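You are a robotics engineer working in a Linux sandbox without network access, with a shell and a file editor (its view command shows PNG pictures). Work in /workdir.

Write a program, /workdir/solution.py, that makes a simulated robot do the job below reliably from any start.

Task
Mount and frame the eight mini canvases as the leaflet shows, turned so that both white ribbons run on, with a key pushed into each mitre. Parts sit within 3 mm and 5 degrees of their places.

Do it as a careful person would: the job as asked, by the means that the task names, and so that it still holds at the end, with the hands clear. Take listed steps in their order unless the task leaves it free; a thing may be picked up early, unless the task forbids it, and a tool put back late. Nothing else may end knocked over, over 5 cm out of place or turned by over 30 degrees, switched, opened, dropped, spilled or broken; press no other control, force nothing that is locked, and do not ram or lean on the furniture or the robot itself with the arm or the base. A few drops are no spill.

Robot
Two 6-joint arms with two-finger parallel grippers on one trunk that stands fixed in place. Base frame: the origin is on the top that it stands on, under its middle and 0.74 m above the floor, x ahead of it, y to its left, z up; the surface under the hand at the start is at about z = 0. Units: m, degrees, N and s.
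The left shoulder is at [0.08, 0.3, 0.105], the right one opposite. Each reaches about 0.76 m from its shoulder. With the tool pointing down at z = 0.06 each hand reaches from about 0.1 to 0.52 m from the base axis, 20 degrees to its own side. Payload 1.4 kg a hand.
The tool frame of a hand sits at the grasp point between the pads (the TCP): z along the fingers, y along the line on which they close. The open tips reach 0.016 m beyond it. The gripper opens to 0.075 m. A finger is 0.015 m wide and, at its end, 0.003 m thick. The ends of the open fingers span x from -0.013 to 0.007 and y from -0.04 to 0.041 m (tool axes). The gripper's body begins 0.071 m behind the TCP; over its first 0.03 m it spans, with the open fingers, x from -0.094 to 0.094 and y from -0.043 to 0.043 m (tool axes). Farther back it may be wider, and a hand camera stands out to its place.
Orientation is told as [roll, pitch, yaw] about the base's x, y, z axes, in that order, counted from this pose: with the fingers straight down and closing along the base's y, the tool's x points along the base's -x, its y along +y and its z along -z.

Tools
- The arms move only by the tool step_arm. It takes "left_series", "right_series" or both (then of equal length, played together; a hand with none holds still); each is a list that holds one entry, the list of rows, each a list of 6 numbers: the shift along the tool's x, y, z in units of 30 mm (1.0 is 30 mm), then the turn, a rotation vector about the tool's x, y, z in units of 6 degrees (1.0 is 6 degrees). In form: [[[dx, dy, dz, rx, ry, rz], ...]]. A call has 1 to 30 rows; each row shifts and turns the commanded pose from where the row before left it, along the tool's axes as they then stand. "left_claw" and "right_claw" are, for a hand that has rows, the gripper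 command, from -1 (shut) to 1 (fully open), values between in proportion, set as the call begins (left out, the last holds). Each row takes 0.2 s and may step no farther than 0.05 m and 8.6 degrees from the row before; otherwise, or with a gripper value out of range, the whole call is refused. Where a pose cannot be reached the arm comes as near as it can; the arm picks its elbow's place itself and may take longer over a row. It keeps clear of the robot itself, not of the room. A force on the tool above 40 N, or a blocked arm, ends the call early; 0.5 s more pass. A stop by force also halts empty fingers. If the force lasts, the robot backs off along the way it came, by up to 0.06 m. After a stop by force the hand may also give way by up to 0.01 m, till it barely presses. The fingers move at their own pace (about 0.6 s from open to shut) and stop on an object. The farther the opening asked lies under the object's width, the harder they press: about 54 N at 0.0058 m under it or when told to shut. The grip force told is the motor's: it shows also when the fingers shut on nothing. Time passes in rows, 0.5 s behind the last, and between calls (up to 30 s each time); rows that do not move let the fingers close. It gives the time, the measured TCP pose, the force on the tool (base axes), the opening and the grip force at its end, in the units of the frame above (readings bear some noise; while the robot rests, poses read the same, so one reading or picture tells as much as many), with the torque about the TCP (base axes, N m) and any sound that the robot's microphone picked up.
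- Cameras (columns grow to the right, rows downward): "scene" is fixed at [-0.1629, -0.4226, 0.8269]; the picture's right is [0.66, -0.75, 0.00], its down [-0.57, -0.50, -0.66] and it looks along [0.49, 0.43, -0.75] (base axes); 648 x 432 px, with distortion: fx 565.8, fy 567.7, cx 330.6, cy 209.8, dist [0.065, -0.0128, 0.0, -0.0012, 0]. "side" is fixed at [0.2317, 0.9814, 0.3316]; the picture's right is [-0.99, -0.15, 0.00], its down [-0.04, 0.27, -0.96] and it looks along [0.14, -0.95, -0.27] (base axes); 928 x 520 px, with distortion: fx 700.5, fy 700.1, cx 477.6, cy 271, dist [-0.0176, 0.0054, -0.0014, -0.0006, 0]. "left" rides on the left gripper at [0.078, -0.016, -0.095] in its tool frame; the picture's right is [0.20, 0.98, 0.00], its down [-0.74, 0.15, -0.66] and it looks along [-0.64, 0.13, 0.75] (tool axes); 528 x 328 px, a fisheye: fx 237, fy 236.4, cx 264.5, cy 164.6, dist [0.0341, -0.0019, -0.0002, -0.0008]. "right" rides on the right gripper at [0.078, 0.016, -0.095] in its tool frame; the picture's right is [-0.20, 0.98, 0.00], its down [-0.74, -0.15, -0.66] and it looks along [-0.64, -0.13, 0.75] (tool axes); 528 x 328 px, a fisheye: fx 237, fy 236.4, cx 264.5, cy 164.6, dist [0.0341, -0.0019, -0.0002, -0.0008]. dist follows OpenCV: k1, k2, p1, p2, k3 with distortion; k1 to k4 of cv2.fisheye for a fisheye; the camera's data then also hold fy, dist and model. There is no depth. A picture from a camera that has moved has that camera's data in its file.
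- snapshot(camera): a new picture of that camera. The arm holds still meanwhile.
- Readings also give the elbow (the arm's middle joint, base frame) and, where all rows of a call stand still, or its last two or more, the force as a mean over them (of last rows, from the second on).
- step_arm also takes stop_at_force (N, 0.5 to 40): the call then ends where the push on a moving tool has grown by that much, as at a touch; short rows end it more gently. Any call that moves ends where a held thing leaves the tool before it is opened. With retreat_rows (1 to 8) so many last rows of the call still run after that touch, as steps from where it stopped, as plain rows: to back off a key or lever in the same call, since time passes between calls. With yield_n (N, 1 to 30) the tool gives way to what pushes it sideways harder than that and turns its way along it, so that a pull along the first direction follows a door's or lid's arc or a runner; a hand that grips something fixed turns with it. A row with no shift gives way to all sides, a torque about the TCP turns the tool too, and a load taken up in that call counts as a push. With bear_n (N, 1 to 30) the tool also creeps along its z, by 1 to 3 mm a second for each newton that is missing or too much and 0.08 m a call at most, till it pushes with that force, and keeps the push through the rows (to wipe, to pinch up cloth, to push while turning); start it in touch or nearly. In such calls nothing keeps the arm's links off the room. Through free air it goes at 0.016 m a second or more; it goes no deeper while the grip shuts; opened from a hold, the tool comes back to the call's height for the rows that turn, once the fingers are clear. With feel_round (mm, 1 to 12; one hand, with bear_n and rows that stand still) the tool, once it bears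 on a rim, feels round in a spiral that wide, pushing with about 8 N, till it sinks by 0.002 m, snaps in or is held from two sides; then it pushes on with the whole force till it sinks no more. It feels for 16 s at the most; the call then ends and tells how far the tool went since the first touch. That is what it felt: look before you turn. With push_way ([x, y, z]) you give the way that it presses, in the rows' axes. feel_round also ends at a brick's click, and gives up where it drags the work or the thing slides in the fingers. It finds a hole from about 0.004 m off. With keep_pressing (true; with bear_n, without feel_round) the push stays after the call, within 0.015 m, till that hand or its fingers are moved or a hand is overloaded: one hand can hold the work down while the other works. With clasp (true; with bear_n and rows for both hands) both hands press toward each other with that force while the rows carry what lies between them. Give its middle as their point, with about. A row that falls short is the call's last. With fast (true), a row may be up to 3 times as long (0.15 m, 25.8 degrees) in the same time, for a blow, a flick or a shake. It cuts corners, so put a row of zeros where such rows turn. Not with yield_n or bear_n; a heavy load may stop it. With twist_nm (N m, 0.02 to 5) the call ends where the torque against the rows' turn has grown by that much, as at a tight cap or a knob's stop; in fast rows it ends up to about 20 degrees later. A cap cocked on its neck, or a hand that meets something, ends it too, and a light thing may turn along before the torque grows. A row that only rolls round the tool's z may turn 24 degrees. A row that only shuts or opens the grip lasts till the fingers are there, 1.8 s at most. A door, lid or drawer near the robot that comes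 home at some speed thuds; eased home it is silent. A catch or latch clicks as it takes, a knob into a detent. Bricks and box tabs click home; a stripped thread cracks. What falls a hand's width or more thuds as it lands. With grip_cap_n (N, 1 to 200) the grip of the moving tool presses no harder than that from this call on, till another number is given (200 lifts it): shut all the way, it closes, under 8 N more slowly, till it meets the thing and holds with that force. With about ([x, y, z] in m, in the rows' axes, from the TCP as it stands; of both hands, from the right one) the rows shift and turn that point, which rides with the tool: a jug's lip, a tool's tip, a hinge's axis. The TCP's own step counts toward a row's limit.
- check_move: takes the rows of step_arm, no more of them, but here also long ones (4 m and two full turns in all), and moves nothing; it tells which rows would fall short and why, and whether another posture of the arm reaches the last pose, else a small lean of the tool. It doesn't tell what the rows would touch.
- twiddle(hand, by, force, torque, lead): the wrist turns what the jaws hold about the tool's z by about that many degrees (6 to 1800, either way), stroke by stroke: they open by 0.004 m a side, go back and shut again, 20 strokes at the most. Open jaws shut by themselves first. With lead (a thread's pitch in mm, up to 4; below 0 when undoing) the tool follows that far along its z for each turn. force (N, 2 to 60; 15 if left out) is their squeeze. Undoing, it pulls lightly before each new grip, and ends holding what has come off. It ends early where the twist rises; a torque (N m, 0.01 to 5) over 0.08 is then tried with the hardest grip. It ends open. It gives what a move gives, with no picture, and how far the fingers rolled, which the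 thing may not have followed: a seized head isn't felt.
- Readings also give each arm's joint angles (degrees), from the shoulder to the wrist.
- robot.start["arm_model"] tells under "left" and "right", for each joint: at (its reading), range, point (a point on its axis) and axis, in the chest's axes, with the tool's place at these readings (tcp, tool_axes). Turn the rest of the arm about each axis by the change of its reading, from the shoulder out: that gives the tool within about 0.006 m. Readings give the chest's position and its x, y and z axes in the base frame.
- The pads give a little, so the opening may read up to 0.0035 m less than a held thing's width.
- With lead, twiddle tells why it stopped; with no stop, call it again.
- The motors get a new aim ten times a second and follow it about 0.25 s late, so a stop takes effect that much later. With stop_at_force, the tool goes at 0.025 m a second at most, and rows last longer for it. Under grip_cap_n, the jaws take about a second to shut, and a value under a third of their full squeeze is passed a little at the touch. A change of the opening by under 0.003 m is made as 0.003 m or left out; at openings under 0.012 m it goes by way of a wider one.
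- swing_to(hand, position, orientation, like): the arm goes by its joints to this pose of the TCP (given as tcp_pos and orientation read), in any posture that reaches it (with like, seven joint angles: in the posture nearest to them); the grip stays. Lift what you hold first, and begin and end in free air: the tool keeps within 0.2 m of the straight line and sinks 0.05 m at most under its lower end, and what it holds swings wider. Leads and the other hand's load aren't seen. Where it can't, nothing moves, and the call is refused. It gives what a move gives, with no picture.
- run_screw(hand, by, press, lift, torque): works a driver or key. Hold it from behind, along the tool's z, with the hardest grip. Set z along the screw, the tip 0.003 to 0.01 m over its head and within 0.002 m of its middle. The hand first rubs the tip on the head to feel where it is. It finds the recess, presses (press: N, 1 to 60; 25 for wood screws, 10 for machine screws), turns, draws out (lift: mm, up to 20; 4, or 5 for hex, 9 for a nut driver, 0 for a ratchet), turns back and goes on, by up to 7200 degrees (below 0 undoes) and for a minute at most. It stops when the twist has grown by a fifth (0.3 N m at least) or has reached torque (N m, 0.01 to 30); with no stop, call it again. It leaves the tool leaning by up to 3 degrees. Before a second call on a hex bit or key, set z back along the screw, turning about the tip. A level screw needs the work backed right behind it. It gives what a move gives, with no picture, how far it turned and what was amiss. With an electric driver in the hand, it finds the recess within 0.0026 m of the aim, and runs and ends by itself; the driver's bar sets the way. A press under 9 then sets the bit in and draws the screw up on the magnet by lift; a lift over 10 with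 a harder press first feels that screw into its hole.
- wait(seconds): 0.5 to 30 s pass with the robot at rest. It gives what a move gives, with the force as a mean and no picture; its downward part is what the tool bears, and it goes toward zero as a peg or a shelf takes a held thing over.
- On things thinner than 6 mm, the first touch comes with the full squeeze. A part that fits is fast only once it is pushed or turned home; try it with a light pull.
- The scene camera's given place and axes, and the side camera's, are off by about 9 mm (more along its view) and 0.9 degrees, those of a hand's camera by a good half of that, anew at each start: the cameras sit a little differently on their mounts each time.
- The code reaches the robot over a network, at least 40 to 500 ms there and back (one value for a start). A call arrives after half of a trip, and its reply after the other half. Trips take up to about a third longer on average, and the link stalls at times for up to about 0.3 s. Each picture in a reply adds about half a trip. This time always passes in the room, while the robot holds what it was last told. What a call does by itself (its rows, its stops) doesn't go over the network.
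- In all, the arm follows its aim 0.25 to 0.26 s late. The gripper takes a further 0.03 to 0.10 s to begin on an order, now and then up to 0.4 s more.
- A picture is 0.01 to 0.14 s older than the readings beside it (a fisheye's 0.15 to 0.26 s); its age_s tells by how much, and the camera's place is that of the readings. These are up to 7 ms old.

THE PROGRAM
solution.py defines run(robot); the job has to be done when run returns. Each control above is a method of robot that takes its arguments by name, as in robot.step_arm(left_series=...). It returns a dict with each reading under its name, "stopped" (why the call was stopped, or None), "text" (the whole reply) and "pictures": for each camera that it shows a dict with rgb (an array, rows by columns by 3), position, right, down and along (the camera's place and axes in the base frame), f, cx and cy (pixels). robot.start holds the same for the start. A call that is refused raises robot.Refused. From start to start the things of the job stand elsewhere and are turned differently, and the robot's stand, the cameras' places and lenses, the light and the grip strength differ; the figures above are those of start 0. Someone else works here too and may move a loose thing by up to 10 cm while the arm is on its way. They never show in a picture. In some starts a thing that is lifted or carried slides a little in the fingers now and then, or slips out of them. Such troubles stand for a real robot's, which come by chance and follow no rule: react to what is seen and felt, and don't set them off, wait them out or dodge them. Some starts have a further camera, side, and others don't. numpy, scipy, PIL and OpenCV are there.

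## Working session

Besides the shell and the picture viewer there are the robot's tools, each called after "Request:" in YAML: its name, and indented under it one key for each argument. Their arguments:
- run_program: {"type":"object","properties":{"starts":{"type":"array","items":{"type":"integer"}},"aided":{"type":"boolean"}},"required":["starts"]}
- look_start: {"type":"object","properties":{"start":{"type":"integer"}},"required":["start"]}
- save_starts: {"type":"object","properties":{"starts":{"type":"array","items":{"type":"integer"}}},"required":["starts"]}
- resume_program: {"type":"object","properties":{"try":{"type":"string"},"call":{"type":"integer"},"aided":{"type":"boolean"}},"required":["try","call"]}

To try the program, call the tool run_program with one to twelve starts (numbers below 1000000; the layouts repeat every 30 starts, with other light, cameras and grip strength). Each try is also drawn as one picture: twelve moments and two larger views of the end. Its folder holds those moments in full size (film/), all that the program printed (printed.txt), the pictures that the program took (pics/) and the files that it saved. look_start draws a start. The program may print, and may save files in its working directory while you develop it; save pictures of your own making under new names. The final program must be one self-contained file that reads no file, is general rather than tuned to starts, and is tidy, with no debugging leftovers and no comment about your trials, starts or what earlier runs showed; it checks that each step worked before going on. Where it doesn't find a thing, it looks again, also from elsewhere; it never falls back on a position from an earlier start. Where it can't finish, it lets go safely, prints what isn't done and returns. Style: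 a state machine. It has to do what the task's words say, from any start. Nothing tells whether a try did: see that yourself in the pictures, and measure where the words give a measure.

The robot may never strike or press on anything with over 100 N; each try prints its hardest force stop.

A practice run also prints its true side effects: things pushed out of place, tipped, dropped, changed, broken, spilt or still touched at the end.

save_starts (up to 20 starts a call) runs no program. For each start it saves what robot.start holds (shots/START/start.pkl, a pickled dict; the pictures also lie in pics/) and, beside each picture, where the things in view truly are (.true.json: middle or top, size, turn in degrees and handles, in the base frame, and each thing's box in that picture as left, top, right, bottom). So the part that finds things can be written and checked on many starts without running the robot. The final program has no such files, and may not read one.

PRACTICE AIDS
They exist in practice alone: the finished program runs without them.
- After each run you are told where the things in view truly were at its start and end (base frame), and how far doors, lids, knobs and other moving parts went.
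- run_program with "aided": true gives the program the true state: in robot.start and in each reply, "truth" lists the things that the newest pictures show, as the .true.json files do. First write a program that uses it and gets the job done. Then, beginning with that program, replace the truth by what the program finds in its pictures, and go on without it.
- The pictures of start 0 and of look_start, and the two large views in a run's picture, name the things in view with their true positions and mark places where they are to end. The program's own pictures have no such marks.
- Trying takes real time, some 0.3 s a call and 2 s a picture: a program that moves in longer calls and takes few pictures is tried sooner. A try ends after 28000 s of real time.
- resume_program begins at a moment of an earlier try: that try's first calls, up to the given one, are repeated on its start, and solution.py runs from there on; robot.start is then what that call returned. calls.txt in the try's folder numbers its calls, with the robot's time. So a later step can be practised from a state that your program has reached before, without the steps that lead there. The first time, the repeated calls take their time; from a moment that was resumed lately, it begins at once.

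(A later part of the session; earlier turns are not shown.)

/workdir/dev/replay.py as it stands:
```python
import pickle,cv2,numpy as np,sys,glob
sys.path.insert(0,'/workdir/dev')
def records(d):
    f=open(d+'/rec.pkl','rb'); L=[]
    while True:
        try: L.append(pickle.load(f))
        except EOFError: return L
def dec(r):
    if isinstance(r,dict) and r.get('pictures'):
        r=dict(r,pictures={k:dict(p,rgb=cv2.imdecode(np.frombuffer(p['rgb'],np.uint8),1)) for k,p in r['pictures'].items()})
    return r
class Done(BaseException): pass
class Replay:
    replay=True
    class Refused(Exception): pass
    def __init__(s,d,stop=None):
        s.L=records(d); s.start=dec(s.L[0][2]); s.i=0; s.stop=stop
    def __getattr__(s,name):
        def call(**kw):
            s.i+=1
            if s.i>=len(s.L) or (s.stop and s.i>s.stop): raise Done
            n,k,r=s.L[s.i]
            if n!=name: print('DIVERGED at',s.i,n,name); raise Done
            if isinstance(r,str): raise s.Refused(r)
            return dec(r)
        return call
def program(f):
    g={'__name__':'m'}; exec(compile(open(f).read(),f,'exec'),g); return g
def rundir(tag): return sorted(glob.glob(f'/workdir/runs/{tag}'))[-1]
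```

Request:
run_program:
  starts: [61,73,63,65,67,76,78,84,87,62,98,104]

```text
start 61: the program ran to its end; ended at 747 s after 512 calls; force stops 0; side effects: none; picture: runs/020_start61/film.png
truly, at the start (base frame, m): long frame bar middle [0.469, -0.117, 0.01], turned -90.0 degrees; long frame bar middle [0.517, -0.125, 0.01], turned 90.0 degrees; short frame bar middle [0.232, 0.097, 0.01], turned -7.0 degrees; short frame bar middle [0.277, -0.358, 0.01], turned -166.0 degrees; bow-tie key middle [0.25, 0.187, 0.009], turned 162.0 degrees; bow-tie key middle [0.108, -0.409, 0.009], turned 6.0 degrees; bow-tie key middle [0.395, 0.109, 0.009], turned 82.0 degrees; bow-tie key middle [0.483, -0.445, 0.009], turned 106.0 degrees; purple mini canvas middle [0.449, -0.527, 0.008], turned -59.0 degrees; blue mini canvas middle [0.45, 0.103, 0.008], turned 13.0 degrees; teal mini canvas middle [0.624, -0.472, 0.008], turned -136.0 degrees; green mini canvas middle [0.316, 0.183, 0.008], turned -88.0 degrees; pink mini canvas middle [0.547, 0.18, 0.008], turned 20.0 degrees; red mini canvas middle [0.465, -0.389, 0.008], turned -175.0 degrees; orange mini canvas middle [0.144, 0.173, 0.008], turned -100.0 degrees; yellow mini canvas middle [0.29, -0.492, 0.008], turned 124.0 degrees
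truly, at the end (base frame, m): long frame bar middle [0.237, -0.125, 0.024], turned 90.0 degrees; long frame bar middle [0.403, -0.125, 0.024], turned -90.0 degrees; short frame bar middle [0.32, 0.023, 0.024], turned 0.0 degrees; short frame bar middle [0.32, -0.272, 0.024], turned -180.0 degrees; bow-tie key middle [0.24, 0.02, 0.033], turned -135.0 degrees; bow-tie key middle [0.24, -0.27, 0.033], turned 136.0 degrees; bow-tie key middle [0.399, 0.02, 0.033], turned -45.0 degrees; bow-tie key middle [0.399, -0.27, 0.033], turned 45.0 degrees; purple mini canvas middle [0.352, -0.027, 0.03], turned -90.0 degrees; blue mini canvas middle [0.352, -0.092, 0.03], turned -90.0 degrees; teal mini canvas middle [0.353, -0.158, 0.03], turned -90.0 degrees; green mini canvas middle [0.352, -0.223, 0.03], turned -90.0 degrees; pink mini canvas middle [0.287, -0.027, 0.03], turned -90.0 degrees; red mini canvas middle [0.287, -0.092, 0.03], turned -90.0 degrees; orange mini canvas middle [0.288, -0.158, 0.03], turned -90.0 degrees; yellow mini canvas middle [0.287, -0.222, 0.03], turned -90.0 degrees
All canvases, bars and keys are in place.

start 73: the program ran to its end; ended at 971 s after 558 calls; force stops 1, the hardest at 40 N; side effects: none; picture: runs/020_start73/film.png
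truly, at the start (base frame, m): long frame bar middle [0.46, -0.104, 0.01], turned -87.0 degrees; long frame bar middle [0.516, -0.137, 0.01], turned 89.0 degrees; short frame bar middle [0.31, 0.081, 0.01], turned 0.0 degrees; short frame bar middle [0.425, -0.352, 0.01], turned 177.0 degrees; bow-tie key middle [0.38, 0.181, 0.009], turned 136.0 degrees; bow-tie key middle [0.317, -0.505, 0.009], turned 27.0 degrees; bow-tie key middle [0.644, 0.139, 0.009], turned -34.0 degrees; bow-tie key middle [0.334, -0.458, 0.009], turned -105.0 degrees; purple mini canvas middle [0.185, -0.338, 0.008], turned -81.0 degrees; blue mini canvas middle [0.495, 0.296, 0.008], turned 37.0 degrees; teal mini canvas middle [0.475, -0.471, 0.008], turned -128.0 degrees; green mini canvas middle [0.126, -0.017, 0.008], turned -93.0 degrees; pink mini canvas middle [0.513, 0.197, 0.008], turned 137.0 degrees; red mini canvas middle [0.188, -0.475, 0.008], turned 95.0 degrees; orange mini canvas middle [0.134, 0.172, 0.008], turned -81.0 degrees; yellow mini canvas middle [0.266, -0.423, 0.008], turned 138.0 degrees
truly, at the end (base frame, m): long frame bar middle [0.403, -0.125, 0.024], turned -90.0 degrees; long frame bar middle [0.237, -0.125, 0.024], turned 90.0 degrees; short frame bar middle [0.32, 0.023, 0.024], turned 0.0 degrees; short frame bar middle [0.32, -0.273, 0.024], turned -180.0 degrees; bow-tie key middle [0.4, 0.02, 0.033], turned -45.0 degrees; bow-tie key middle [0.24, 0.019, 0.033], turned 45.0 degrees; bow-tie key middle [0.653, 0.152, 0.007], turned -33.0 degrees; bow-tie key middle [0.24, -0.27, 0.033], turned -45.0 degrees; purple mini canvas middle [0.352, -0.027, 0.03], turned -90.0 degrees; blue mini canvas middle [0.353, -0.092, 0.03], turned -90.0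 degrees; teal mini canvas middle [0.352, -0.158, 0.03], turned -90.0 degrees; green mini canvas middle [0.352, -0.223, 0.03], turned -90.0 degrees; pink mini canvas middle [0.287, -0.027, 0.03], turned -90.0 degrees; red mini canvas middle [0.288, -0.093, 0.03], turned -90.0 degrees; orange mini canvas middle [0.288, -0.157, 0.03], turned -90.0 degrees; yellow mini canvas middle [0.287, -0.223, 0.03], turned -90.0 degrees
Not done: key

start 63: the program ran to its end; ended at 1106 s after 729 calls; force stops 0; side effects: none; picture: runs/020_start63/film.png
truly, at the start (base frame, m): long frame bar middle [0.465, 0.175, 0.01], turned -90.0 degrees; long frame bar middle [0.509, 0.161, 0.01], turned 90.0 degrees; short frame bar middle [0.341, 0.38, 0.01], turned -3.0 degrees; short frame bar middle [0.154, 0.185, 0.01], turned -95.0 degrees; bow-tie key middle [0.576, 0.416, 0.009], turned -74.0 degrees; bow-tie key middle [0.415, -0.129, 0.009], turned -9.0 degrees; bow-tie key middle [0.527, 0.445, 0.009], turned -17.0 degrees; bow-tie key middle [0.454, -0.199, 0.009], turned 96.0 degrees; purple mini canvas middle [0.345, -0.076, 0.008], turned 117.0 degrees; blue mini canvas middle [0.653, 0.403, 0.008], turned -133.0 degrees; teal mini canvas middle [0.488, -0.084, 0.008], turned 173.0 degrees; green mini canvas middle [0.131, 0.441, 0.008], turned -59.0 degrees; pink mini canvas middle [0.366, 0.453, 0.008], turned 114.0 degrees; red mini canvas middle [0.114, 0.021, 0.008], turned -106.0 degrees; orange mini canvas middle [0.263, 0.451, 0.008], turned -111.0 degrees; yellow mini canvas middle [0.34, -0.186, 0.008], turned 168.0 degrees
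truly, at the end (base frame, m): long frame bar middle [0.403, 0.175, 0.024], turned -90.0 degrees; long frame bar middle [0.238, 0.176, 0.024], turned 90.0 degrees; short frame bar middle [0.32, 0.323, 0.024], turned -1.0 degrees; short frame bar middle [0.32, 0.028, 0.024], turned 180.0 degrees; bow-tie key middle [0.4, 0.319, 0.033], turned -45.0 degrees; bow-tie key middle [0.24, 0.031, 0.033], turned -45.0 degrees; bow-tie key middle [0.399, 0.03, 0.033], turned -135.0 degrees; bow-tie key middle [0.241, 0.321, 0.033], turned 44.0 degrees; purple mini canvas middle [0.353, 0.273, 0.03], turned -90.0 degrees; blue mini canvas middle [0.353, 0.208, 0.03], turned -90.0 degrees; teal mini canvas middle [0.352, 0.142, 0.03], turned -90.0 degrees; green mini canvas middle [0.352, 0.078, 0.03], turned -90.0 degrees; pink mini canvas middle [0.288, 0.273, 0.03], turned -90.0 degrees; red mini canvas middle [0.288, 0.208, 0.03], turned -90.0 degrees; orange mini canvas middle [0.287, 0.143, 0.03], turned -90.0 degrees; yellow mini canvas middle [0.288, 0.078, 0.03], turned -90.0 degrees
All canvases, bars and keys are in place.

start 65: the program ran to its end; ended at 1185 s after 850 calls; force stops 0; side effects: none; picture: runs/020_start65/film.png
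truly, at the start (base frame, m): long frame bar middle [0.464, -0.331, 0.01], turned -91.0 degrees; long frame bar middle [0.51, -0.291, 0.01], turned 90.0 degrees; short frame bar middle [0.167, -0.054, 0.01], turned -11.0 degrees; short frame bar middle [0.322, -0.588, 0.01], turned 174.0 degrees; bow-tie key middle [0.125, -0.137, 0.009], turned -71.0 degrees; bow-tie key middle [0.078, -0.54, 0.009], turned -111.0 degrees; bow-tie key middle [0.294, -0.124, 0.009], turned 77.0 degrees; bow-tie key middle [0.125, -0.348, 0.009], turned 119.0 degrees; purple mini canvas middle [0.469, -0.603, 0.008], turned 64.0 degrees; blue mini canvas middle [0.423, -0.019, 0.008], turned -88.0 degrees; teal mini canvas middle [0.407, -0.705, 0.008], turned 176.0 degrees; green mini canvas middle [0.132, -0.203, 0.008], turned 51.0 degrees; pink mini canvas middle [0.395, -0.1, 0.008], turned -99.0 degrees; red mini canvas middle [0.245, -0.689, 0.008], turned -68.0 degrees; orange mini canvas middle [0.5, -0.064, 0.008], turned 48.0 degrees; yellow mini canvas middle [0.038, -0.46, 0.008], turned 145.0 degrees
truly, at the end (base frame, m): long frame bar middle [0.239, -0.036, 0.01], turned 149.0 degrees; long frame bar middle [0.237, -0.38, 0.031], turned 68.0 degrees; short frame bar middle [0.374, -0.05, 0.01], turned -7.0 degrees; short frame bar middle [0.259, -0.548, 0.031], turned 159.0 degrees; bow-tie key middle [0.125, -0.137, 0.009], turned -71.0 degrees; bow-tie key middle [0.078, -0.54, 0.009], turned -111.0 degrees; bow-tie key middle [0.294, -0.124, 0.009], turned 77.0 degrees; bow-tie key middle [0.125, -0.348, 0.009], turned 119.0 degrees; purple mini canvas middle [0.374, -0.345, 0.04], turned -111.0 degrees; blue mini canvas middle [0.355, -0.393, 0.037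], turned -111.0 degrees; teal mini canvas middle [0.331, -0.452, 0.037], turned -111.0 degrees; green mini canvas middle [0.308, -0.513, 0.037], turned -111.0 degrees; pink mini canvas middle [0.314, -0.32, 0.04], turned -111.0 degrees; red mini canvas middle [0.295, -0.368, 0.037], turned -111.0 degrees; orange mini canvas middle [0.272, -0.429, 0.037], turned -111.0 degrees; yellow mini canvas middle [0.248, -0.489, 0.037], turned -112.0 degrees
Not done: long bar, key, key, key, key

start 67: the program ran to its end; ended at 844 s after 575 calls; force stops 0; side effects: none; picture: runs/020_start67/film.png
truly, at the start (base frame, m): long frame bar middle [0.474, -0.306, 0.01], turned -90.0 degrees; long frame bar middle [0.517, -0.325, 0.01], turned 90.0 degrees; short frame bar middle [0.159, -0.365, 0.01], turned 86.0 degrees; short frame bar middle [0.338, -0.546, 0.01], turned 3.0 degrees; bow-tie key middle [0.508, -0.084, 0.009], turned 164.0 degrees; bow-tie key middle [0.095, -0.438, 0.009], turned -78.0 degrees; bow-tie key middle [0.422, -0.109, 0.009], turned 24.0 degrees; bow-tie key middle [0.611, -0.619, 0.009], turned -56.0 degrees; purple mini canvas middle [0.483, -0.74, 0.008], turned -1.0 degrees; blue mini canvas middle [0.391, -0.031, 0.008], turned 34.0 degrees; teal mini canvas middle [0.495, -0.573, 0.008], turned 24.0 degrees; green mini canvas middle [0.125, -0.154, 0.008], turned 25.0 degrees; pink mini canvas middle [0.574, -0.05, 0.008], turned -117.0 degrees; red mini canvas middle [0.447, -0.657, 0.008], turned 28.0 degrees; orange mini canvas middle [0.258, -0.067, 0.008], turned 113.0 degrees; yellow mini canvas middle [0.177, -0.627, 0.008], turned -110.0 degrees
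truly, at the end (base frame, m): long frame bar middle [0.237, -0.325, 0.024], turned 90.0 degrees; long frame bar middle [0.403, -0.324, 0.024], turned -90.0 degrees; short frame bar middle [0.32, -0.472, 0.024], turned -180.0 degrees; short frame bar middle [0.32, -0.177, 0.024], turned 0.0 degrees; bow-tie key middle [0.399, -0.18, 0.033], turned 134.0 degrees; bow-tie key middle [0.4, -0.469, 0.033], turned -136.0 degrees; bow-tie key middle [0.24, -0.47, 0.033], turned 135.0 degrees; bow-tie key middle [0.24, -0.18, 0.033], turned 45.0 degrees; purple mini canvas middle [0.352, -0.227, 0.03], turned -90.0 degrees; blue mini canvas middle [0.352, -0.292, 0.03], turned -90.0 degrees; teal mini canvas middle [0.352, -0.357, 0.03], turned -90.0 degrees; green mini canvas middle [0.353, -0.422, 0.03], turned -90.0 degrees; pink mini canvas middle [0.287, -0.227, 0.03], turned -90.0 degrees; red mini canvas middle [0.288, -0.293, 0.03], turned -90.0 degrees; orange mini canvas middle [0.287, -0.357, 0.03], turned -90.0 degrees; yellow mini canvas middle [0.288, -0.422, 0.03], turned -90.0 degrees
All canvases, bars and keys are in place.

start 76: the program ran to its end; ended at 919 s after 553 calls; force stops 0; side effects: none; picture: runs/020_start76/film.png
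truly, at the start (base frame, m): long frame bar middle [0.467, 0.086, 0.01], turned -93.0 degrees; long frame bar middle [0.518, 0.074, 0.01], turned 90.0 degrees; short frame bar middle [0.356, 0.299, 0.01], turned -4.0 degrees; short frame bar middle [0.356, -0.156, 0.01], turned -174.0 degrees; bow-tie key middle [0.525, 0.383, 0.009], turned 97.0 degrees; bow-tie key middle [0.307, -0.269, 0.009], turned -164.0 degrees; bow-tie key middle [0.607, 0.45, 0.009], turned -6.0 degrees; bow-tie key middle [0.369, -0.244, 0.009], turned -101.0 degrees; purple mini canvas middle [0.173, -0.309, 0.008], turned 20.0 degrees; blue mini canvas middle [0.402, 0.364, 0.008], turned -92.0 degrees; teal mini canvas middle [0.441, -0.316, 0.008], turned -91.0 degrees; green mini canvas middle [0.17, 0.374, 0.008], turned 74.0 degrees; pink mini canvas middle [0.619, 0.349, 0.008], turned 134.0 degrees; red mini canvas middle [0.064, -0.113, 0.008], turned 39.0 degrees; orange mini canvas middle [0.272, 0.363, 0.008], turned -173.0 degrees; yellow mini canvas middle [0.196, -0.212, 0.008], turned 166.0 degrees
truly, at the end (base frame, m): long frame bar middle [0.237, 0.075, 0.024], turned 90.0 degrees; long frame bar middle [0.402, 0.075, 0.024], turned -90.0 degrees; short frame bar middle [0.32, 0.223, 0.024], turned 0.0 degrees; short frame bar middle [0.319, -0.073, 0.024], turned 180.0 degrees; bow-tie key middle [0.24, 0.22, 0.033], turned 45.0 degrees; bow-tie key middle [0.24, -0.069, 0.033], turned -45.0 degrees; bow-tie key middle [0.399, 0.219, 0.033], turned -45.0 degrees; bow-tie key middle [0.399, -0.07, 0.033], turned 45.0 degrees; purple mini canvas middle [0.352, 0.172, 0.03], turned -90.0 degrees; blue mini canvas middle [0.353, 0.108, 0.03], turned -90.0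 degrees; teal mini canvas middle [0.352, 0.042, 0.03], turned -90.0 degrees; green mini canvas middle [0.352, -0.022, 0.03], turned -90.0 degrees; pink mini canvas middle [0.287, 0.173, 0.03], turned -90.0 degrees; red mini canvas middle [0.287, 0.107, 0.03], turned -90.0 degrees; orange mini canvas middle [0.288, 0.042, 0.03], turned -90.0 degrees; yellow mini canvas middle [0.287, -0.023, 0.03], turned -90.0 degrees
All canvases, bars and keys are in place.

start 78: the program ran to its end; ended at 764 s after 495 calls; force stops 1, the hardest at 41 N; side effects: none; picture: runs/020_start78/film.png
truly, at the start (base frame, m): long frame bar middle [0.47, -0.222, 0.01], turned -88.0 degrees; long frame bar middle [0.517, -0.225, 0.01], turned 90.0 degrees; short frame bar middle [0.333, -0.007, 0.01], turned -1.0 degrees; short frame bar middle [0.337, -0.434, 0.01], turned -180.0 degrees; bow-tie key middle [0.463, 0.083, 0.009], turned 31.0 degrees; bow-tie key middle [0.187, -0.289, 0.009], turned 158.0 degrees; bow-tie key middle [0.32, 0.044, 0.009], turned 142.0 degrees; bow-tie key middle [0.142, -0.31, 0.009], turned -57.0 degrees; purple mini canvas middle [0.377, -0.632, 0.008], turned -166.0 degrees; blue mini canvas middle [0.663, 0.109, 0.008], turned -139.0 degrees; teal mini canvas middle [0.506, -0.636, 0.008], turned -85.0 degrees; green mini canvas middle [0.129, -0.106, 0.008], turned -15.0 degrees; pink mini canvas middle [0.581, 0.056, 0.008], turned -107.0 degrees; red mini canvas middle [0.294, -0.61, 0.008], turned -140.0 degrees; orange mini canvas middle [0.135, -0.002, 0.008], turned -111.0 degrees; yellow mini canvas middle [0.198, -0.488, 0.008], turned 93.0 degrees
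truly, at the end (base frame, m): long frame bar middle [0.403, -0.225, 0.024], turned -90.0 degrees; long frame bar middle [0.237, -0.225, 0.024], turned 90.0 degrees; short frame bar middle [0.32, -0.078, 0.024], turned 0.0 degrees; short frame bar middle [0.32, -0.373, 0.024], turned -180.0 degrees; bow-tie key middle [0.241, -0.081, 0.033], turned 45.0 degrees; bow-tie key middle [0.24, -0.37, 0.033], turned 135.0 degrees; bow-tie key middle [0.399, -0.369, 0.033], turned 45.0 degrees; bow-tie key middle [0.399, -0.081, 0.033], turned 137.0 degrees; purple mini canvas middle [0.352, -0.127, 0.03], turned -90.0 degrees; blue mini canvas middle [0.352, -0.192, 0.03], turned -90.0 degrees; teal mini canvas middle [0.353, -0.257, 0.03], turned -90.0 degrees; green mini canvas middle [0.352, -0.322, 0.03], turned -90.0 degrees; pink mini canvas middle [0.288, -0.127, 0.03], turned -90.0 degrees; red mini canvas middle [0.288, -0.192, 0.03], turned -90.0 degrees; orange mini canvas middle [0.287, -0.257, 0.03], turned -90.0 degrees; yellow mini canvas middle [0.288, -0.322, 0.03], turned -90.0 degrees
All canvases, bars and keys are in place.

start 84: the program ran to its end; ended at 636 s after 320 calls; force stops 0; side effects: none; picture: runs/020_start84/film.png
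truly, at the start (base frame, m): long frame bar middle [0.472, 0.193, 0.01], turned -89.0 degrees; long frame bar middle [0.517, 0.175, 0.01], turned 90.0 degrees; short frame bar middle [0.316, 0.384, 0.01], turned 4.0 degrees; short frame bar middle [0.325, -0.064, 0.01], turned 177.0 degrees; bow-tie key middle [0.484, 0.393, 0.009], turned -165.0 degrees; bow-tie key middle [0.047, 0.126, 0.009], turned 102.0 degrees; bow-tie key middle [0.518, 0.44, 0.009], turned -64.0 degrees; bow-tie key middle [0.478, -0.033, 0.009], turned -51.0 degrees; purple mini canvas middle [0.298, -0.149, 0.008], turned 101.0 degrees; blue mini canvas middle [0.457, 0.461, 0.008], turned 153.0 degrees; teal mini canvas middle [0.476, -0.189, 0.008], turned 151.0 degrees; green mini canvas middle [0.144, 0.419, 0.008], turned -5.0 degrees; pink mini canvas middle [0.689, 0.476, 0.008], turned -151.0 degrees; red mini canvas middle [0.48, -0.095, 0.008], turned 157.0 degrees; orange mini canvas middle [0.367, 0.471, 0.008], turned -26.0 degrees; yellow mini canvas middle [0.171, -0.102, 0.008], turned -45.0 degrees
truly, at the end (base frame, m): long frame bar middle [0.472, 0.193, 0.01], turned -89.0 degrees; long frame bar middle [0.517, 0.175, 0.01], turned 90.0 degrees; short frame bar middle [0.316, 0.384, 0.01], turned 4.0 degrees; short frame bar middle [0.325, -0.064, 0.01], turned 177.0 degrees; bow-tie key middle [0.484, 0.393, 0.009], turned -165.0 degrees; bow-tie key middle [0.047, 0.126, 0.009], turned 102.0 degrees; bow-tie key middle [0.518, 0.44, 0.009], turned -64.0 degrees; bow-tie key middle [0.478, -0.033, 0.009], turned -51.0 degrees; purple mini canvas middle [0.353, 0.272, 0.03], turned -90.0 degrees; blue mini canvas middle [0.352, 0.208, 0.03], turned -90.0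 degrees; teal mini canvas middle [0.352, 0.142, 0.03], turned -90.0 degrees; green mini canvas middle [0.352, 0.078, 0.03], turned -90.0 degrees; pink mini canvas middle [0.71, 0.468, 0.008], turned -142.0 degrees; red mini canvas middle [0.288, 0.207, 0.03], turned -90.0 degrees; orange mini canvas middle [0.287, 0.142, 0.03], turned -90.0 degrees; yellow mini canvas middle [0.287, 0.077, 0.03], turned -90.0 degrees
Not done: pink canvas, short bar, short bar, long bar, long bar, key, key, key, key

start 87: the program ran to its end; ended at 975 s after 685 calls; force stops 0; side effects: none; picture: runs/020_start87/film.png
truly, at the start (base frame, m): long frame bar middle [0.462, 0.038, 0.01], turned -92.0 degrees; long frame bar middle [0.518, -0.029, 0.01], turned 89.0 degrees; short frame bar middle [0.333, 0.251, 0.01], turned -5.0 degrees; short frame bar middle [0.352, -0.225, 0.01], turned 178.0 degrees; bow-tie key middle [0.465, 0.342, 0.009], turned 27.0 degrees; bow-tie key middle [0.499, 0.262, 0.009], turned 134.0 degrees; bow-tie key middle [0.46, -0.322, 0.009], turned 152.0 degrees; purple mini canvas middle [0.307, -0.299, 0.008], turned 119.0 degrees; blue mini canvas middle [0.147, 0.234, 0.008], turned -36.0 degrees; teal mini canvas middle [0.39, -0.305, 0.008], turned -80.0 degrees; green mini canvas middle [0.173, 0.321, 0.008], turned -110.0 degrees; pink mini canvas middle [0.605, 0.319, 0.008], turned -8.0 degrees; red mini canvas middle [0.199, -0.353, 0.008], turned 73.0 degrees; orange mini canvas middle [0.334, 0.326, 0.008], turned -98.0 degrees; yellow mini canvas middle [0.121, -0.115, 0.008], turned 28.0 degrees; knurled nut middle [0.405, 0.398, 0.02], turned -90.0 degrees
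truly, at the end (base frame, m): long frame bar middle [0.403, 0.026, 0.024], turned -90.0 degrees; long frame bar middle [0.237, 0.026, 0.024], turned 90.0 degrees; short frame bar middle [0.32, 0.173, 0.024], turned 0.0 degrees; short frame bar middle [0.32, -0.122, 0.024], turned 180.0 degrees; bow-tie key middle [0.24, 0.17, 0.033], turned 45.0 degrees; bow-tie key middle [0.4, -0.119, 0.033], turned -135.0 degrees; bow-tie key middle [0.399, 0.17, 0.033], turned 136.0 degrees; bow-tie key middle [0.24, -0.119, 0.033], turned -45.0 degrees; purple mini canvas middle [0.353, 0.123, 0.03], turned -90.0 degrees; blue mini canvas middle [0.352, 0.058, 0.03], turned -90.0 degrees; teal mini canvas middle [0.352, -0.007, 0.03], turned -89.0 degrees; green mini canvas middle [0.353, -0.072, 0.03], turned -90.0 degrees; pink mini canvas middle [0.288, 0.123, 0.03], turned -90.0 degrees; red mini canvas middle [0.287, 0.058, 0.03], turned -89.0 degrees; orange mini canvas middle [0.288, -0.007, 0.03], turned -90.0 degrees; yellow mini canvas middle [0.288, -0.072, 0.03], turned -90.0 degrees
All canvases, bars and keys are in place.

start 62: the program ran to its end; ended at 1081 s after 559 calls; force stops 0; side effects: none; picture: runs/020_start62/film.png
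truly, at the start (base frame, m): long frame bar middle [0.465, -0.125, 0.01], turned -90.0 degrees; long frame bar middle [0.517, -0.125, 0.01], turned 90.0 degrees; short frame bar middle [0.307, 0.079, 0.01], turned 1.0 degrees; short frame bar middle [0.444, -0.416, 0.01], turned -2.0 degrees; bow-tie key middle [0.288, 0.132, 0.009], turned -141.0 degrees; bow-tie key middle [0.315, -0.349, 0.009], turned -116.0 degrees; bow-tie key middle [0.34, 0.14, 0.009], turned -55.0 degrees; bow-tie key middle [0.464, -0.327, 0.009], turned -167.0 degrees; purple mini canvas middle [0.159, -0.337, 0.008], turned 36.0 degrees; blue mini canvas middle [0.416, 0.153, 0.008], turned 167.0 degrees; teal mini canvas middle [0.481, -0.509, 0.008], turned -58.0 degrees; green mini canvas middle [0.117, 0.132, 0.008], turned 12.0 degrees; pink mini canvas middle [0.63, 0.162, 0.008], turned -52.0 degrees; red mini canvas middle [0.228, -0.49, 0.008], turned -6.0 degrees; orange mini canvas middle [0.508, 0.235, 0.008], turned 139.0 degrees; yellow mini canvas middle [0.157, -0.214, 0.008], turned 24.0 degrees
truly, at the end (base frame, m): long frame bar middle [0.237, -0.125, 0.024], turned 90.0 degrees; long frame bar middle [0.402, -0.125, 0.024], turned -90.0 degrees; short frame bar middle [0.32, -0.273, 0.024], turned -180.0 degrees; short frame bar middle [0.32, 0.023, 0.024], turned 0.0 degrees; bow-tie key middle [0.24, 0.02, 0.033], turned -135.0 degrees; bow-tie key middle [0.24, -0.27, 0.033], turned -47.0 degrees; bow-tie key middle [0.4, 0.02, 0.033], turned -46.0 degrees; bow-tie key middle [0.399, -0.269, 0.033], turned 45.0 degrees; purple mini canvas middle [0.352, -0.027, 0.03], turned -90.0 degrees; blue mini canvas middle [0.352, -0.093, 0.03], turned -90.0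 degrees; teal mini canvas middle [0.352, -0.157, 0.03], turned -90.0 degrees; green mini canvas middle [0.353, -0.223, 0.03], turned -90.0 degrees; pink mini canvas middle [0.287, -0.028, 0.03], turned -90.0 degrees; red mini canvas middle [0.288, -0.092, 0.03], turned -90.0 degrees; orange mini canvas middle [0.287, -0.158, 0.03], turned -90.0 degrees; yellow mini canvas middle [0.287, -0.223, 0.03], turned -90.0 degrees
All canvases, bars and keys are in place.

start 98: the program ran to its end; ended at 841 s after 526 calls; force stops 0; side effects: none; picture: runs/020_start98/film.png
truly, at the start (base frame, m): long frame bar middle [0.466, -0.117, 0.01], turned -93.0 degrees; long frame bar middle [0.517, -0.125, 0.01], turned 90.0 degrees; short frame bar middle [0.199, 0.091, 0.01], turned -4.0 degrees; short frame bar middle [0.247, -0.332, 0.01], turned -178.0 degrees; bow-tie key middle [0.394, 0.086, 0.009], turned 123.0 degrees; bow-tie key middle [0.298, -0.505, 0.009], turned -86.0 degrees; bow-tie key middle [0.46, 0.224, 0.009], turned 66.0 degrees; bow-tie key middle [0.445, -0.482, 0.009], turned 152.0 degrees; purple mini canvas middle [0.347, -0.436, 0.008], turned -22.0 degrees; blue mini canvas middle [0.481, 0.142, 0.008], turned -88.0 degrees; teal mini canvas middle [0.487, -0.406, 0.008], turned -42.0 degrees; green mini canvas middle [0.207, 0.166, 0.008], turned 54.0 degrees; pink mini canvas middle [0.603, 0.168, 0.008], turned -7.0 degrees; red mini canvas middle [0.393, -0.353, 0.008], turned -160.0 degrees; orange mini canvas middle [0.307, 0.171, 0.008], turned -23.0 degrees; yellow mini canvas middle [0.133, -0.439, 0.008], turned -95.0 degrees
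truly, at the end (base frame, m): long frame bar middle [0.402, -0.125, 0.024], turned -90.0 degrees; long frame bar middle [0.238, -0.124, 0.024], turned 90.0 degrees; short frame bar middle [0.32, 0.023, 0.024], turned 0.0 degrees; short frame bar middle [0.32, -0.272, 0.024], turned 180.0 degrees; bow-tie key middle [0.241, 0.02, 0.033], turned -135.0 degrees; bow-tie key middle [0.24, -0.269, 0.033], turned -44.0 degrees; bow-tie key middle [0.399, 0.02, 0.033], turned -45.0 degrees; bow-tie key middle [0.399, -0.269, 0.033], turned -134.0 degrees; purple mini canvas middle [0.352, -0.028, 0.03], turned -90.0 degrees; blue mini canvas middle [0.353, -0.092, 0.03], turned -90.0 degrees; teal mini canvas middle [0.353, -0.157, 0.03], turned -90.0 degrees; green mini canvas middle [0.352, -0.222, 0.03], turned -90.0 degrees; pink mini canvas middle [0.288, -0.027, 0.03], turned -90.0 degrees; red mini canvas middle [0.287, -0.093, 0.03], turned -90.0 degrees; orange mini canvas middle [0.288, -0.157, 0.03], turned -90.0 degrees; yellow mini canvas middle [0.287, -0.222, 0.03], turned -90.0 degrees
All canvases, bars and keys are in place.

start 104: the program ran to its end; ended at 940 s after 586 calls; force stops 0; side effects: none; picture: runs/020_start104/film.png
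truly, at the start (base frame, m): long frame bar middle [0.472, -0.038, 0.01], turned -90.0 degrees; long frame bar middle [0.518, -0.025, 0.01], turned 89.0 degrees; short frame bar middle [0.125, 0.108, 0.01], turned 87.0 degrees; short frame bar middle [0.233, -0.244, 0.01], turned -177.0 degrees; bow-tie key middle [0.461, 0.311, 0.009], turned 128.0 degrees; bow-tie key middle [0.087, -0.072, 0.009], turned 36.0 degrees; bow-tie key middle [0.346, 0.269, 0.009], turned 104.0 degrees; bow-tie key middle [0.545, -0.29, 0.009], turned -36.0 degrees; purple mini canvas middle [0.38, -0.305, 0.008], turned 46.0 degrees; blue mini canvas middle [0.42, 0.231, 0.008], turned 144.0 degrees; teal mini canvas middle [0.522, -0.442, 0.008], turned -10.0 degrees; green mini canvas middle [0.212, 0.262, 0.008], turned -88.0 degrees; pink mini canvas middle [0.501, 0.376, 0.008], turned -9.0 degrees; red mini canvas middle [0.48, -0.309, 0.008], turned 59.0 degrees; orange mini canvas middle [0.151, -0.048, 0.008], turned -61.0 degrees; yellow mini canvas middle [0.201, -0.356, 0.008], turned -140.0 degrees
truly, at the end (base frame, m): long frame bar middle [0.402, -0.025, 0.024], turned -90.0 degrees; long frame bar middle [0.238, -0.024, 0.024], turned 90.0 degrees; short frame bar middle [0.32, 0.123, 0.024], turned 0.0 degrees; short frame bar middle [0.32, -0.172, 0.024], turned 180.0 degrees; bow-tie key middle [0.399, 0.12, 0.033], turned -45.0 degrees; bow-tie key middle [0.399, -0.169, 0.033], turned -135.0 degrees; bow-tie key middle [0.24, 0.121, 0.033], turned 45.0 degrees; bow-tie key middle [0.241, -0.168, 0.033], turned -45.0 degrees; purple mini canvas middle [0.353, 0.073, 0.03], turned -90.0 degrees; blue mini canvas middle [0.352, 0.007, 0.03], turned -90.0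 degrees; teal mini canvas middle [0.352, -0.057, 0.03], turned -90.0 degrees; green mini canvas middle [0.353, -0.123, 0.03], turned -90.0 degrees; pink mini canvas middle [0.288, 0.073, 0.03], turned -90.0 degrees; red mini canvas middle [0.287, 0.008, 0.03], turned -90.0 degrees; orange mini canvas middle [0.288, -0.057, 0.03], turned -90.0 degrees; yellow mini canvas middle [0.287, -0.122, 0.03], turned -90.0 degrees
All canvases, bars and keys are in place.
```

```bash
cd /workdir/dev && cat brief.py && grep -n -E "!!|LOST|ALARM|MOVED|REFUSED|Traceback" ../runs/020_start65/out.txt | head -60
```

```text
"""brief.py tag [from [to]] : log without the routine lines"""
import sys,re,glob
d=sorted(glob.glob('/workdir/runs/*'+sys.argv[1]))[-1]; a=int(sys.argv[2]) if len(sys.argv)>2 else 0; b=int(sys.argv[3]) if len(sys.argv)>3 else 1e9
full=len(sys.argv)>4
for l in open(d+'/out.txt'):
    m=re.match(r'\[(\d+) ',l)
    if m and not a<=int(m[1])<=b: continue
    if not full and re.search(r'approach -> descend|descend -> grip|grip -> lift|lift -> bring|release -> choose|aim -> press|bring -> aim|press -> release|search -> search|bring -> set_down|set_down -> choose|drag -> search|approach -> drag',l): continue
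    if not full and 'found' in l and m and int(m[1])<45: continue
    print(l.rstrip().replace(' canvas','').replace('choose -> approach','>').replace('-0.000','0').replace('0.000','0')[:170])
49:[82 174s]    MOVED pink canvas held [  -1.65    0.06   28.39 -179.99    0.29   -0.81]
76:[154 274s]    MOVED orange canvas held [  -3.05    0.04   22.86 -121.89  121.75  -10.69]
110:[236 395s]    MOVED green canvas held [  9.72  -0.07  25.45  -0.55 166.93   0.30]
152:[330 525s]    MOVED long bar held [ -24.34   -0.01   32.16    0.00 -166.32   -0.12]
155:[339 534s]    MOVED long bar held [ -22.53    0.07   33.75    0.14 -161.79    0.17]
157:[341 537s]    MOVED long bar held [ -20.91    0.16   34.98   -0.09 -157.88    0.10]
158:[343 540s]    MOVED long bar held [ -19.03    0.48   35.13   -0.22 -154.44    0.40]
159:[345 544s]    MOVED long bar held [ -17.14    1.17   34.90   -0.84 -151.40    1.09]
160:[347 548s]    MOVED long bar held [ -15.37    2.03   31.61   -1.99 -147.35    2.06]
162:[350 552s] REFUSED swing_to it found no way there; nothing moved
163:[353 554s] REFUSED swing_to it found no way there; nothing moved
164:[353 554s] !! nudge Interrupted the arm fell short or lost its load
165:[353 554s] !! aim Interrupted the arm fell short or lost its load
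166:[355 555s] REFUSED swing_to it found no way there; nothing moved
168:[358 563s] !! bring Interrupted stopped in row 13 (right hand): the held thing left the tool; the commanded pose is now the measured one
169:[360 565s]    LOST long bar True
175:[366 585s]    LOST long bar False
211:[564 838s]    MOVED long bar held [ -24.64    0.28   29.23 -179.69    0.95    9.78]
214:[569 843s]    MOVED long bar held [ -25.15    0.13   28.46 -179.79    0.38    6.86]
217:[587 864s]    MOVED long bar held [ -26.92    0.06   25.79 -179.91    0.20   -1.61]
225:[670 954s]    MOVED long bar held [ -30.55   -0.52   18.35 -176.49   -0.57  -26.64]
249:[818 1136s]    MOVED long bar held [ -23.18   -0.47   23.73   -0.20 -174.80   -2.38]
```

```bash
cd /workdir/dev && export OMP_NUM_THREADS=1 OPENBLAS_NUM_THREADS=1 && (nohup python snap.py ../runs/020_start65 ../runs/020_start73 ../runs/020_start84 ../runs/020_start78 > /tmp/snap020.log 2>&1 &) ; cat snap.py; rm -rf /tmp/src_020; cp -r ../src /tmp/src_020
```

```text
"""snap.py rundir... : replays a run with its own program; stores the whole scene before each picture is used (rundir/snaps.pkl)"""
from replay import *
import io,contextlib
def snaps(d):
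    g=program(d+'/solution.py'); R=Replay(d); out={}; old=g['Scene'].snapshot; J=[]
    oi=g['Job'].__init__
    def init(s,r): oi(s,r); J.append(s)
    g['Job'].__init__=init
    def snap(self,arm):
        import inspect
        r=old(self,arm); st=[f.function for f in inspect.stack(0)[1:6] if f.function not in('f','<module>','run','_main')]
        A=lambda a:{k:np.copy(v) if isinstance(v,np.ndarray) else v for k,v in vars(a).items() if k not in('robot','belief','load')}
        j=J[0]
        out[R.i]=dict(stack=st,arm=arm.name,arms=[A(a) for a in self.arms],cov=self.belief.covariance.astype(np.float64).copy(),board=self.board.pose,leaf=self.leaflet_places,
            parts=[(p.pose,p.seat,p.holder and p.holder.name) for p in self.parts],rolls=[getattr(p,'roll',0) for p in self.parts],part=j.part and self.parts.index(j.part),grip=j.carry and j.carry.grip,seat=j.carry and j.carry.seat,misses=j.misses)
        return r
    g['Scene'].snapshot=snap
    with contextlib.redirect_stdout(io.StringIO()):
        try: g['run'](R)
        except Done: pass
    pickle.dump(out,open(d+'/snaps.pkl','wb')); return out
class Moments:
    def __init__(s,g,tag):
        s.g=g; s.d=rundir(tag); s.L=records(s.d); s.S=pickle.load(open(s.d+'/snaps.pkl','rb'))
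        class R: start=dec(s.L[0][2])
        if len(R.start['pictures'])<2: R.start=program(s.d+'/solution.py')['_START']
        s.R=R
    def at(s,c):
        g=s.g; st=s.S[c]; sc=g['Scene'](s.R); sc.belief.covariance=st['cov'].copy(); sc.board.pose=st['board']; sc.leaflet_places=st['leaf']
        arms={a.name:a for a in sc.arms}
        for a,v in zip(sc.arms,st['arms']): vars(a).update({k:np.copy(x) if isinstance(x,np.ndarray) else x for k,x in v.items()})
        for p,(T,seat,h) in zip(sc.parts,st['parts']):
            p.pose,p.seat,p.holder=T,seat,arms.get(h)
            if h: arms[h].load=p
        for p,r in zip(sc.parts,st.get('rolls',[])): p.lay(r)
        arm=arms[st['arm']]; pic=g['Picture'](list(dec(s.L[c][2])['pictures'].values())[0]); pic.pose=arm.camera()
        return sc,arm,pic,None if st['part'] is None else sc.parts[st['part']],st
if __name__=='__main__':
    for t in sys.argv[1:]: print(t,len(snaps(rundir(t))))
```

```bash
cd /workdir/dev && python brief.py 020_start65 310 370 f; cat calls.py | head -30; cat shots.py
```

```text
[315 502s] aim -> press [ 0.31 -0.47 12.23 -0.84 -0.12 -0.05] m0 n2 [-1.9 -1.  -1.5]
[317 505s] press -> release [ 0.24 -0.01  0.09 -0.27 -0.22 -0.03] m0 n0 [ 0.1 -1.5  7.4]
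[320 509s] release -> choose [ 0.22 -0.02 -0.14 -0.22  0.00 -0.05] m0 n0 [-0.5  0.2 -3.1]
[320 509s] > long bar (0.510 -0.288 0 y90 t0) right cost 0.21 pitch 10 seat (0.238 -0.321 0.014 y90 t0) sb0
[323 514s] approach -> descend [ -0.90   2.14 -50.31   0.20   0.48  -0.49]
[325 516s] descend -> grip [ 2.83  0.86 -0.62  0.08  0.20  0.17]
[326 518s] grip -> lift 0.0254
[328 520s] lift -> bring
[330 525s]    MOVED long bar held [ -24.34   -0.01   32.16    0.00 -166.32   -0.12]
[330 525s] bring -> bring long bar (0.238 -0.322 0.052 y90 t4) right cost 0.03 pitch 10 seat (0.238 -0.321 0.014 y90 t0) sb0
[332 526s] bring -> aim long bar (0.238 -0.323 0.055 y90 t0) right cost 0.09 pitch 14 seat (0.238 -0.321 0.014 y90 t0) sb0
[339 534s]    MOVED long bar held [ -22.53    0.07   33.75    0.14 -161.79    0.17]
[339 534s] aim -> press [-0.64 -0.07 12.85  1.76  3.74  0.13] m0 n1 [-1.9  2.4  4.9]
[341 537s]    MOVED long bar held [ -20.91    0.16   34.98   -0.09 -157.88    0.10]
[343 540s]    MOVED long bar held [ -19.03    0.48   35.13   -0.22 -154.44    0.40]
[345 544s]    MOVED long bar held [ -17.14    1.17   34.90   -0.84 -151.40    1.09]
[347 548s]    MOVED long bar held [ -15.37    2.03   31.61   -1.99 -147.35    2.06]
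[348 550s] press -> aim [-3.21  2.63 22.92  2.69  4.52 -0.79] m1 n0 [-0.6  1.6 -6.8]
[350 552s] REFUSED swing_to it found no way there; nothing moved
[353 554s] REFUSED swing_to it found no way there; nothing moved
[353 554s] !! nudge Interrupted the arm fell short or lost its load
[353 554s] !! aim Interrupted the arm fell short or lost its load
[355 555s] REFUSED swing_to it found no way there; nothing moved
[356 557s] recover -> bring
[358 563s] !! bring Interrupted stopped in row 13 (right hand): the held thing left the tool; the commanded pose is now the measured one
[360 565s]    LOST long bar True
[360 565s] recover -> search
[362 572s]    found long bar (0.251 -0.302 0.035 y87 t3) fallen roll 0
[362 572s]    slot long bar roll 0 0.0+1.0
[362 572s] search -> search missing
[362 572s] > long bar (0.251 -0.302 0.035 y87 t3) right cost 0.45 pitch 0 seat (0.238 -0.321 0.014 y90 t0) sb2
[366 585s]    LOST long bar False
[366 585s] approach -> search
[368 588s]    found long bar (0.413 -0.324 0.041 y-98 t24) fallen roll 0
[368 588s]    slot long bar roll 0 0.0+1.0
[368 588s] search -> search missing
[368 588s] > long bar (0.413 -0.324 0.041 y-98 t24) right cost 0.37 pitch 0 seat (0.238 -0.321 0.014 y90 t0) sb3
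from replay import *
L=records(rundir(sys.argv[1])); np.set_printoptions(precision=3,suppress=True,linewidth=200)
for i in range(int(sys.argv[2]),int(sys.argv[3])+1):
    n,k,r=L[i]
    if n=='snapshot': continue
    if isinstance(r,str): print(i,n,'REF',r); continue
    h=k.get('hand') or [x for x in k if x.endswith('series')][0][:-7]
    rows=np.array(k[h+'_series'][0]) if n=='step_arm' else None
    print(i,n,h,'' if rows is None else (len(rows),(rows[:,:3].sum(0)*30).round(1).tolist()),r['time_s'],r[h+'_tcp_pos'],r[h+'_joint angles'],r[h+'_ft_force'],r[h+'_grip_width'],r['stopped'] or '')
    if len(sys.argv)>4: print('    ',[l for l in r['text'].split('\n') if not l.startswith(('left','right','chest','time'))])
"""shots.py rundir ncols scale x0,y0,x1,y1 call..."""
from replay import *
from vis import *
L=records(rundir(sys.argv[1])); crop=[int(v) for v in sys.argv[4].split(',')]; ims=[]
for c in map(int,sys.argv[5:]):
    while L[c][0]!='snapshot': c+=1
    p=list(dec(L[c][2])['pictures'].values())[0]
    ims.append(draw(p['rgb'],[],float(sys.argv[3]),crop,text=str(c)))
tile(ims,int(sys.argv[2]),'/workdir/v/a.png')
```

```bash
cd /workdir/dev && python brief.py 020_start84 | tail -50; python brief.py 020_start73 440 | tail -60
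```

```text
[4 9s] wake -> find_board
[6 14s] find_board -> calibrate (0.322 0.176 0 y-2 t0)
[11 26s] calibrate -> search
[31 80s] > orange (0.371 0.466 0 y-26 t0) left cost 0.02 pitch 0 seat (0.291 0.138 0.022 y-90 t0) sb0
[55 114s] > yellow (0.173 -0.105 0 y-45 t0) left cost 0.06 pitch 0 seat (0.290 0.074 0.022 y-90 t0) sb0
[79 149s] > green (0.148 0.416 0 y-6 t0) left cost 0.16 pitch 10 seat (0.355 0.073 0.022 y-90 t0) sb0
[103 183s] > blue (0.461 0.456 0 y152 t0) left cost 0.21 pitch 10 seat (0.356 0.203 0.022 y-90 t0) sb0
[129 220s] > purple (0.300 -0.152 0 y101 t0) left cost 0.71 pitch 20 seat (0.356 0.268 0.022 y-90 t0) sb0
[141 248s]    MOVED purple held [   2.76    0.11   25.19 -177.22   -0.12   31.31]
[141 248s] bring -> bring purple (0.356 0.269 0.061 y-91 t1) left cost 0.11 pitch 20 seat (0.356 0.268 0.022 y-90 t0) sb0
[155 264s] > teal (0.477 -0.194 0 y150 t0) right cost 1.29 pitch 28 seat (0.356 0.138 0.022 y-90 t0) sb0
[180 302s] > red (0.482 -0.100 0 y156 t0) right cost 0.89 pitch 10 STAGE (0.104 0.082 0.003 y174 t0) sb0
[194 328s] > red (0.104 0.079 0 y174 t0) left cost 0.00 pitch 0 seat (0.291 0.204 0.022 y-90 t0) sb0
[221 369s] > pink (0.694 0.470 -0.001 y-152 t0) left cost 3.20 pitch 49 STAGE (0.131 -0.015 0.003 y142 t0) sb0
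[229 390s] descend -> search [  4.33  -0.92 -44.07   0.16  -0.57   1.25]
[229 390s] > pink (0.694 0.471 0 y-151 t0) left cost 3.41 pitch 51 STAGE (0.169 -0.024 0.003 y145 t0) sb1
[232 399s] approach -> choose [ -1.85  -0.59 -50.83  -0.25   0.11  -0.28]
[232 399s] > pink (0.694 0.471 -0.001 y-152 t0) left cost 3.54 pitch 49 STAGE (0.131 -0.015 0.003 y142 t0) sb2
[240 416s] descend -> search [ -7.98  -3.00 -39.62   0.67  -2.99   2.07]
[240 416s] > pink (0.694 0.472 0 y-151 t0) left cost 3.43 pitch 51 STAGE (0.131 -0.015 0.003 y142 t0) sb3
[243 423s] approach -> choose [ -1.70  -0.37 -51.05   0.10   0.11   0.22]
[243 423s] > pink (0.694 0.471 -0.001 y-152 t0) left cost 3.64 pitch 49 STAGE (0.131 -0.015 0.003 y142 t0) sb4
[253 440s] grip -> choose 0.0679
[253 440s] > pink (0.695 0.472 -0.001 y-151 t0) left cost 3.80 pitch 49 STAGE (0.131 -0.015 0.003 y142 t0) sb5
[256 448s]    LOST pink False
[256 448s] approach -> search
[260 458s]    found pink (0.714 0.462 0 y-142 t0) fallen roll 0
[260 458s]    LOST pink False
[260 458s] choose -> search
[289 541s] choose -> search
[319 630s] choose -> None
[449 742s] > key (0.309 -0.502 0 y27 t0) right cost 0.02 pitch 0 seat (0.241 0.022 0.028 y44 t0) sb0
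[475 780s] > key (0.383 0.182 0 y134 t0) left cost 0.45 pitch 0 seat (0.400 0.020 0.028 y-46 t0) sb0
[514 835s] > key (0.646 0.136 0 y145 t0) left cost 2.01 pitch 48 STAGE (0.119 -0.140 0.003 y93 t0) sb0
[523 849s] !! grip Interrupted stopped in row 2 (left hand): the force on the tool passed its limit at 40 N (the readings are from after the stop); the commanded pose is 
[526 852s] recover -> search
[526 852s] > key (0.645 0.137 -0.001 y146 t0) left cost 2.04 pitch 48 STAGE (0.119 -0.140 0.003 y93 t0) sb1
[529 859s]    LOST key False
[529 859s] approach -> search
[547 907s] choose -> search
[551 916s]    found key (0.654 0.150 0 y-34 t0) fallen roll 1
[551 916s]    LOST key False
[551 916s] choose -> search  (11s)
[553 933s]    found key (0.656 0.149 0 y-34 t0) fallen roll 1
[553 933s]    LOST key False
[553 933s] choose -> search  (11s)
[555 948s]    found key (0.655 0.148 0 y-34 t0) fallen roll 1
[555 948s]    LOST key False
[555 948s] choose -> search  (10s)
[557 963s]    found key (0.654 0.149 0 y-34 t0) fallen roll 1
[557 963s] choose -> None
```

```bash
cd /workdir/dev && python calls.py 020_start65 329 360; python shots.py 020_start65 3 1.2 0,0,528,328 332 335 339 343 347 348 352 361 365
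```

```text
329 step_arm right (16, [37.5, 271.1, -9.0]) 524.7 [0.238, -0.3597, 0.0817] [-13.7, -19.8, 0.0, 129.6, 71.3, 80.8, -104.1] [2.6, 0.1, 1.2] 0.0254 
331 step_arm right (3, [-3.4, -0.3, -5.3]) 526.5 [0.2369, -0.3619, 0.082] [-17.7, -18.9, 0.0, 128.8, 72.8, 77.6, -108.2] [-2.2, 1.3, -3.0] 0.0254 
333 step_arm right (6, [3.1, -0.9, 20.4]) 529.0 [0.2395, -0.36, 0.0661] [-17.4, -19.6, 0.0, 132.9, 67.8, 77.1, -108.3] [1.6, -2.0, -0.3] 0.0254 
334 swing_to right  529.9 [0.239, -0.3602, 0.0658] [-17.5, -19.6, 0.0, 133.0, 67.8, 77.2, -108.2] [-0.4, -1.1, -0.3] 0.0254 
336 step_arm right (4, [0.4, 0.5, -0.0]) 531.9 [0.2388, -0.3607, 0.0658] [-17.6, -19.6, 0.0, 133.0, 67.9, 77.3, -108.5] [0.9, 0.2, -1.1] 0.0254 
338 step_arm right (5, [2.5, 4.4, 14.0]) 534.3 [0.2372, -0.3601, 0.0549] [-17.7, -16.0, 0.0, 133.1, 67.5, 77.1, -108.5] [-1.9, 2.4, 4.9] 0.0254 
340 step_arm right (8, [5.7, -1.4, 18.5]) 537.1 [0.237, -0.3616, 0.0522] [-21.7, -16.3, 0.0, 134.0, 67.1, 73.6, -113.0] [-2.1, 2.0, 20.9] 0.0254 
342 step_arm right (9, [3.3, 0.1, 3.7]) 540.1 [0.2362, -0.3625, 0.0491] [-25.2, -15.0, 0.0, 134.1, 67.8, 70.5, -117.1] [-3.7, 0.8, 22.9] 0.0254 
344 step_arm right (11, [2.7, 3.5, 6.1]) 543.9 [0.2356, -0.3631, 0.0479] [-27.8, -13.3, 0.0, 133.5, 68.8, 68.2, -119.3] [-4.3, 0.6, 29.0] 0.0254 
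346 step_arm right (12, [2.1, 2.5, 4.0]) 547.5 [0.2335, -0.3627, 0.0425] [-30.5, -10.2, 0.0, 132.9, 69.8, 65.7, -120.8] [-3.9, -1.9, 26.6] 0.026 
348 step_arm right (4, [-22.3, -2.3, -47.0]) 549.8 [0.2319, -0.3628, 0.0547] [-30.3, -11.0, 0.0, 130.7, 73.1, 66.2, -120.0] [-0.6, 1.6, -6.8] 0.0257 
349 step_arm right (9, [5.3, 2.8, 12.6]) 552.3 [0.2285, -0.3637, 0.0551] [-33.1, -11.4, 0.0, 131.3, 73.7, 64.1, -120.9] [2.4, -0.8, 1.8] 0.026 
350 swing_to REF it found no way there; nothing moved
352 step_arm right (4, [-1.9, 0.2, -1.0]) 554.1 [0.2288, -0.3635, 0.0549] [-33.0, -11.7, 0.0, 131.5, 73.4, 64.0, -120.9] [1.1, -3.9, 2.5] 0.026 
353 swing_to REF it found no way there; nothing moved
354 swing_to left  555.1 [0.2798, 0.3033, 0.2601] [-0.1, -30.3, 0.0, 100.8, 69.1, 90.9, -0.4] [-0.8, 1.7, -2.4] 0.0115 
355 swing_to REF it found no way there; nothing moved
356 step_arm right (7, [-24.6, 0.6, -42.7]) 557.4 [0.2309, -0.3581, 0.0866] [-32.6, -13.2, 0.0, 125.5, 81.0, 62.4, -119.4] [1.5, 2.5, -9.4] 0.026 
357 step_arm right (30, [172.8, -141.3, -46.5]) 562.1 [0.209, -0.4803, 0.1524] [-49.2, -24.0, 0.0, 118.4, 64.1, 78.2, -65.0] [0.4, 1.3, -2.0] 0.0 stopped in row 13 (right hand): the held thing left the tool; the commanded pose is now the measured one
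358 swing_to right  562.9 [0.2089, -0.48, 0.1519] [-49.1, -24.0, 0.0, 118.5, 64.1, 78.2, -64.7] [0.5, 0.9, -0.3] 0.0 
359 swing_to left  563.9 [0.2803, 0.303, 0.2603] [0.0, -30.2, 0.0, 100.7, 69.1, 91.0, -0.3] [-0.7, 0.1, 0.9] 0.0115 
360 swing_to right  564.7 [0.2091, -0.4798, 0.152] [-49.1, -24.0, 0.0, 118.5, 64.1, 78.2, -64.7] [0.5, 0.2, 0.5] 0.0 
```

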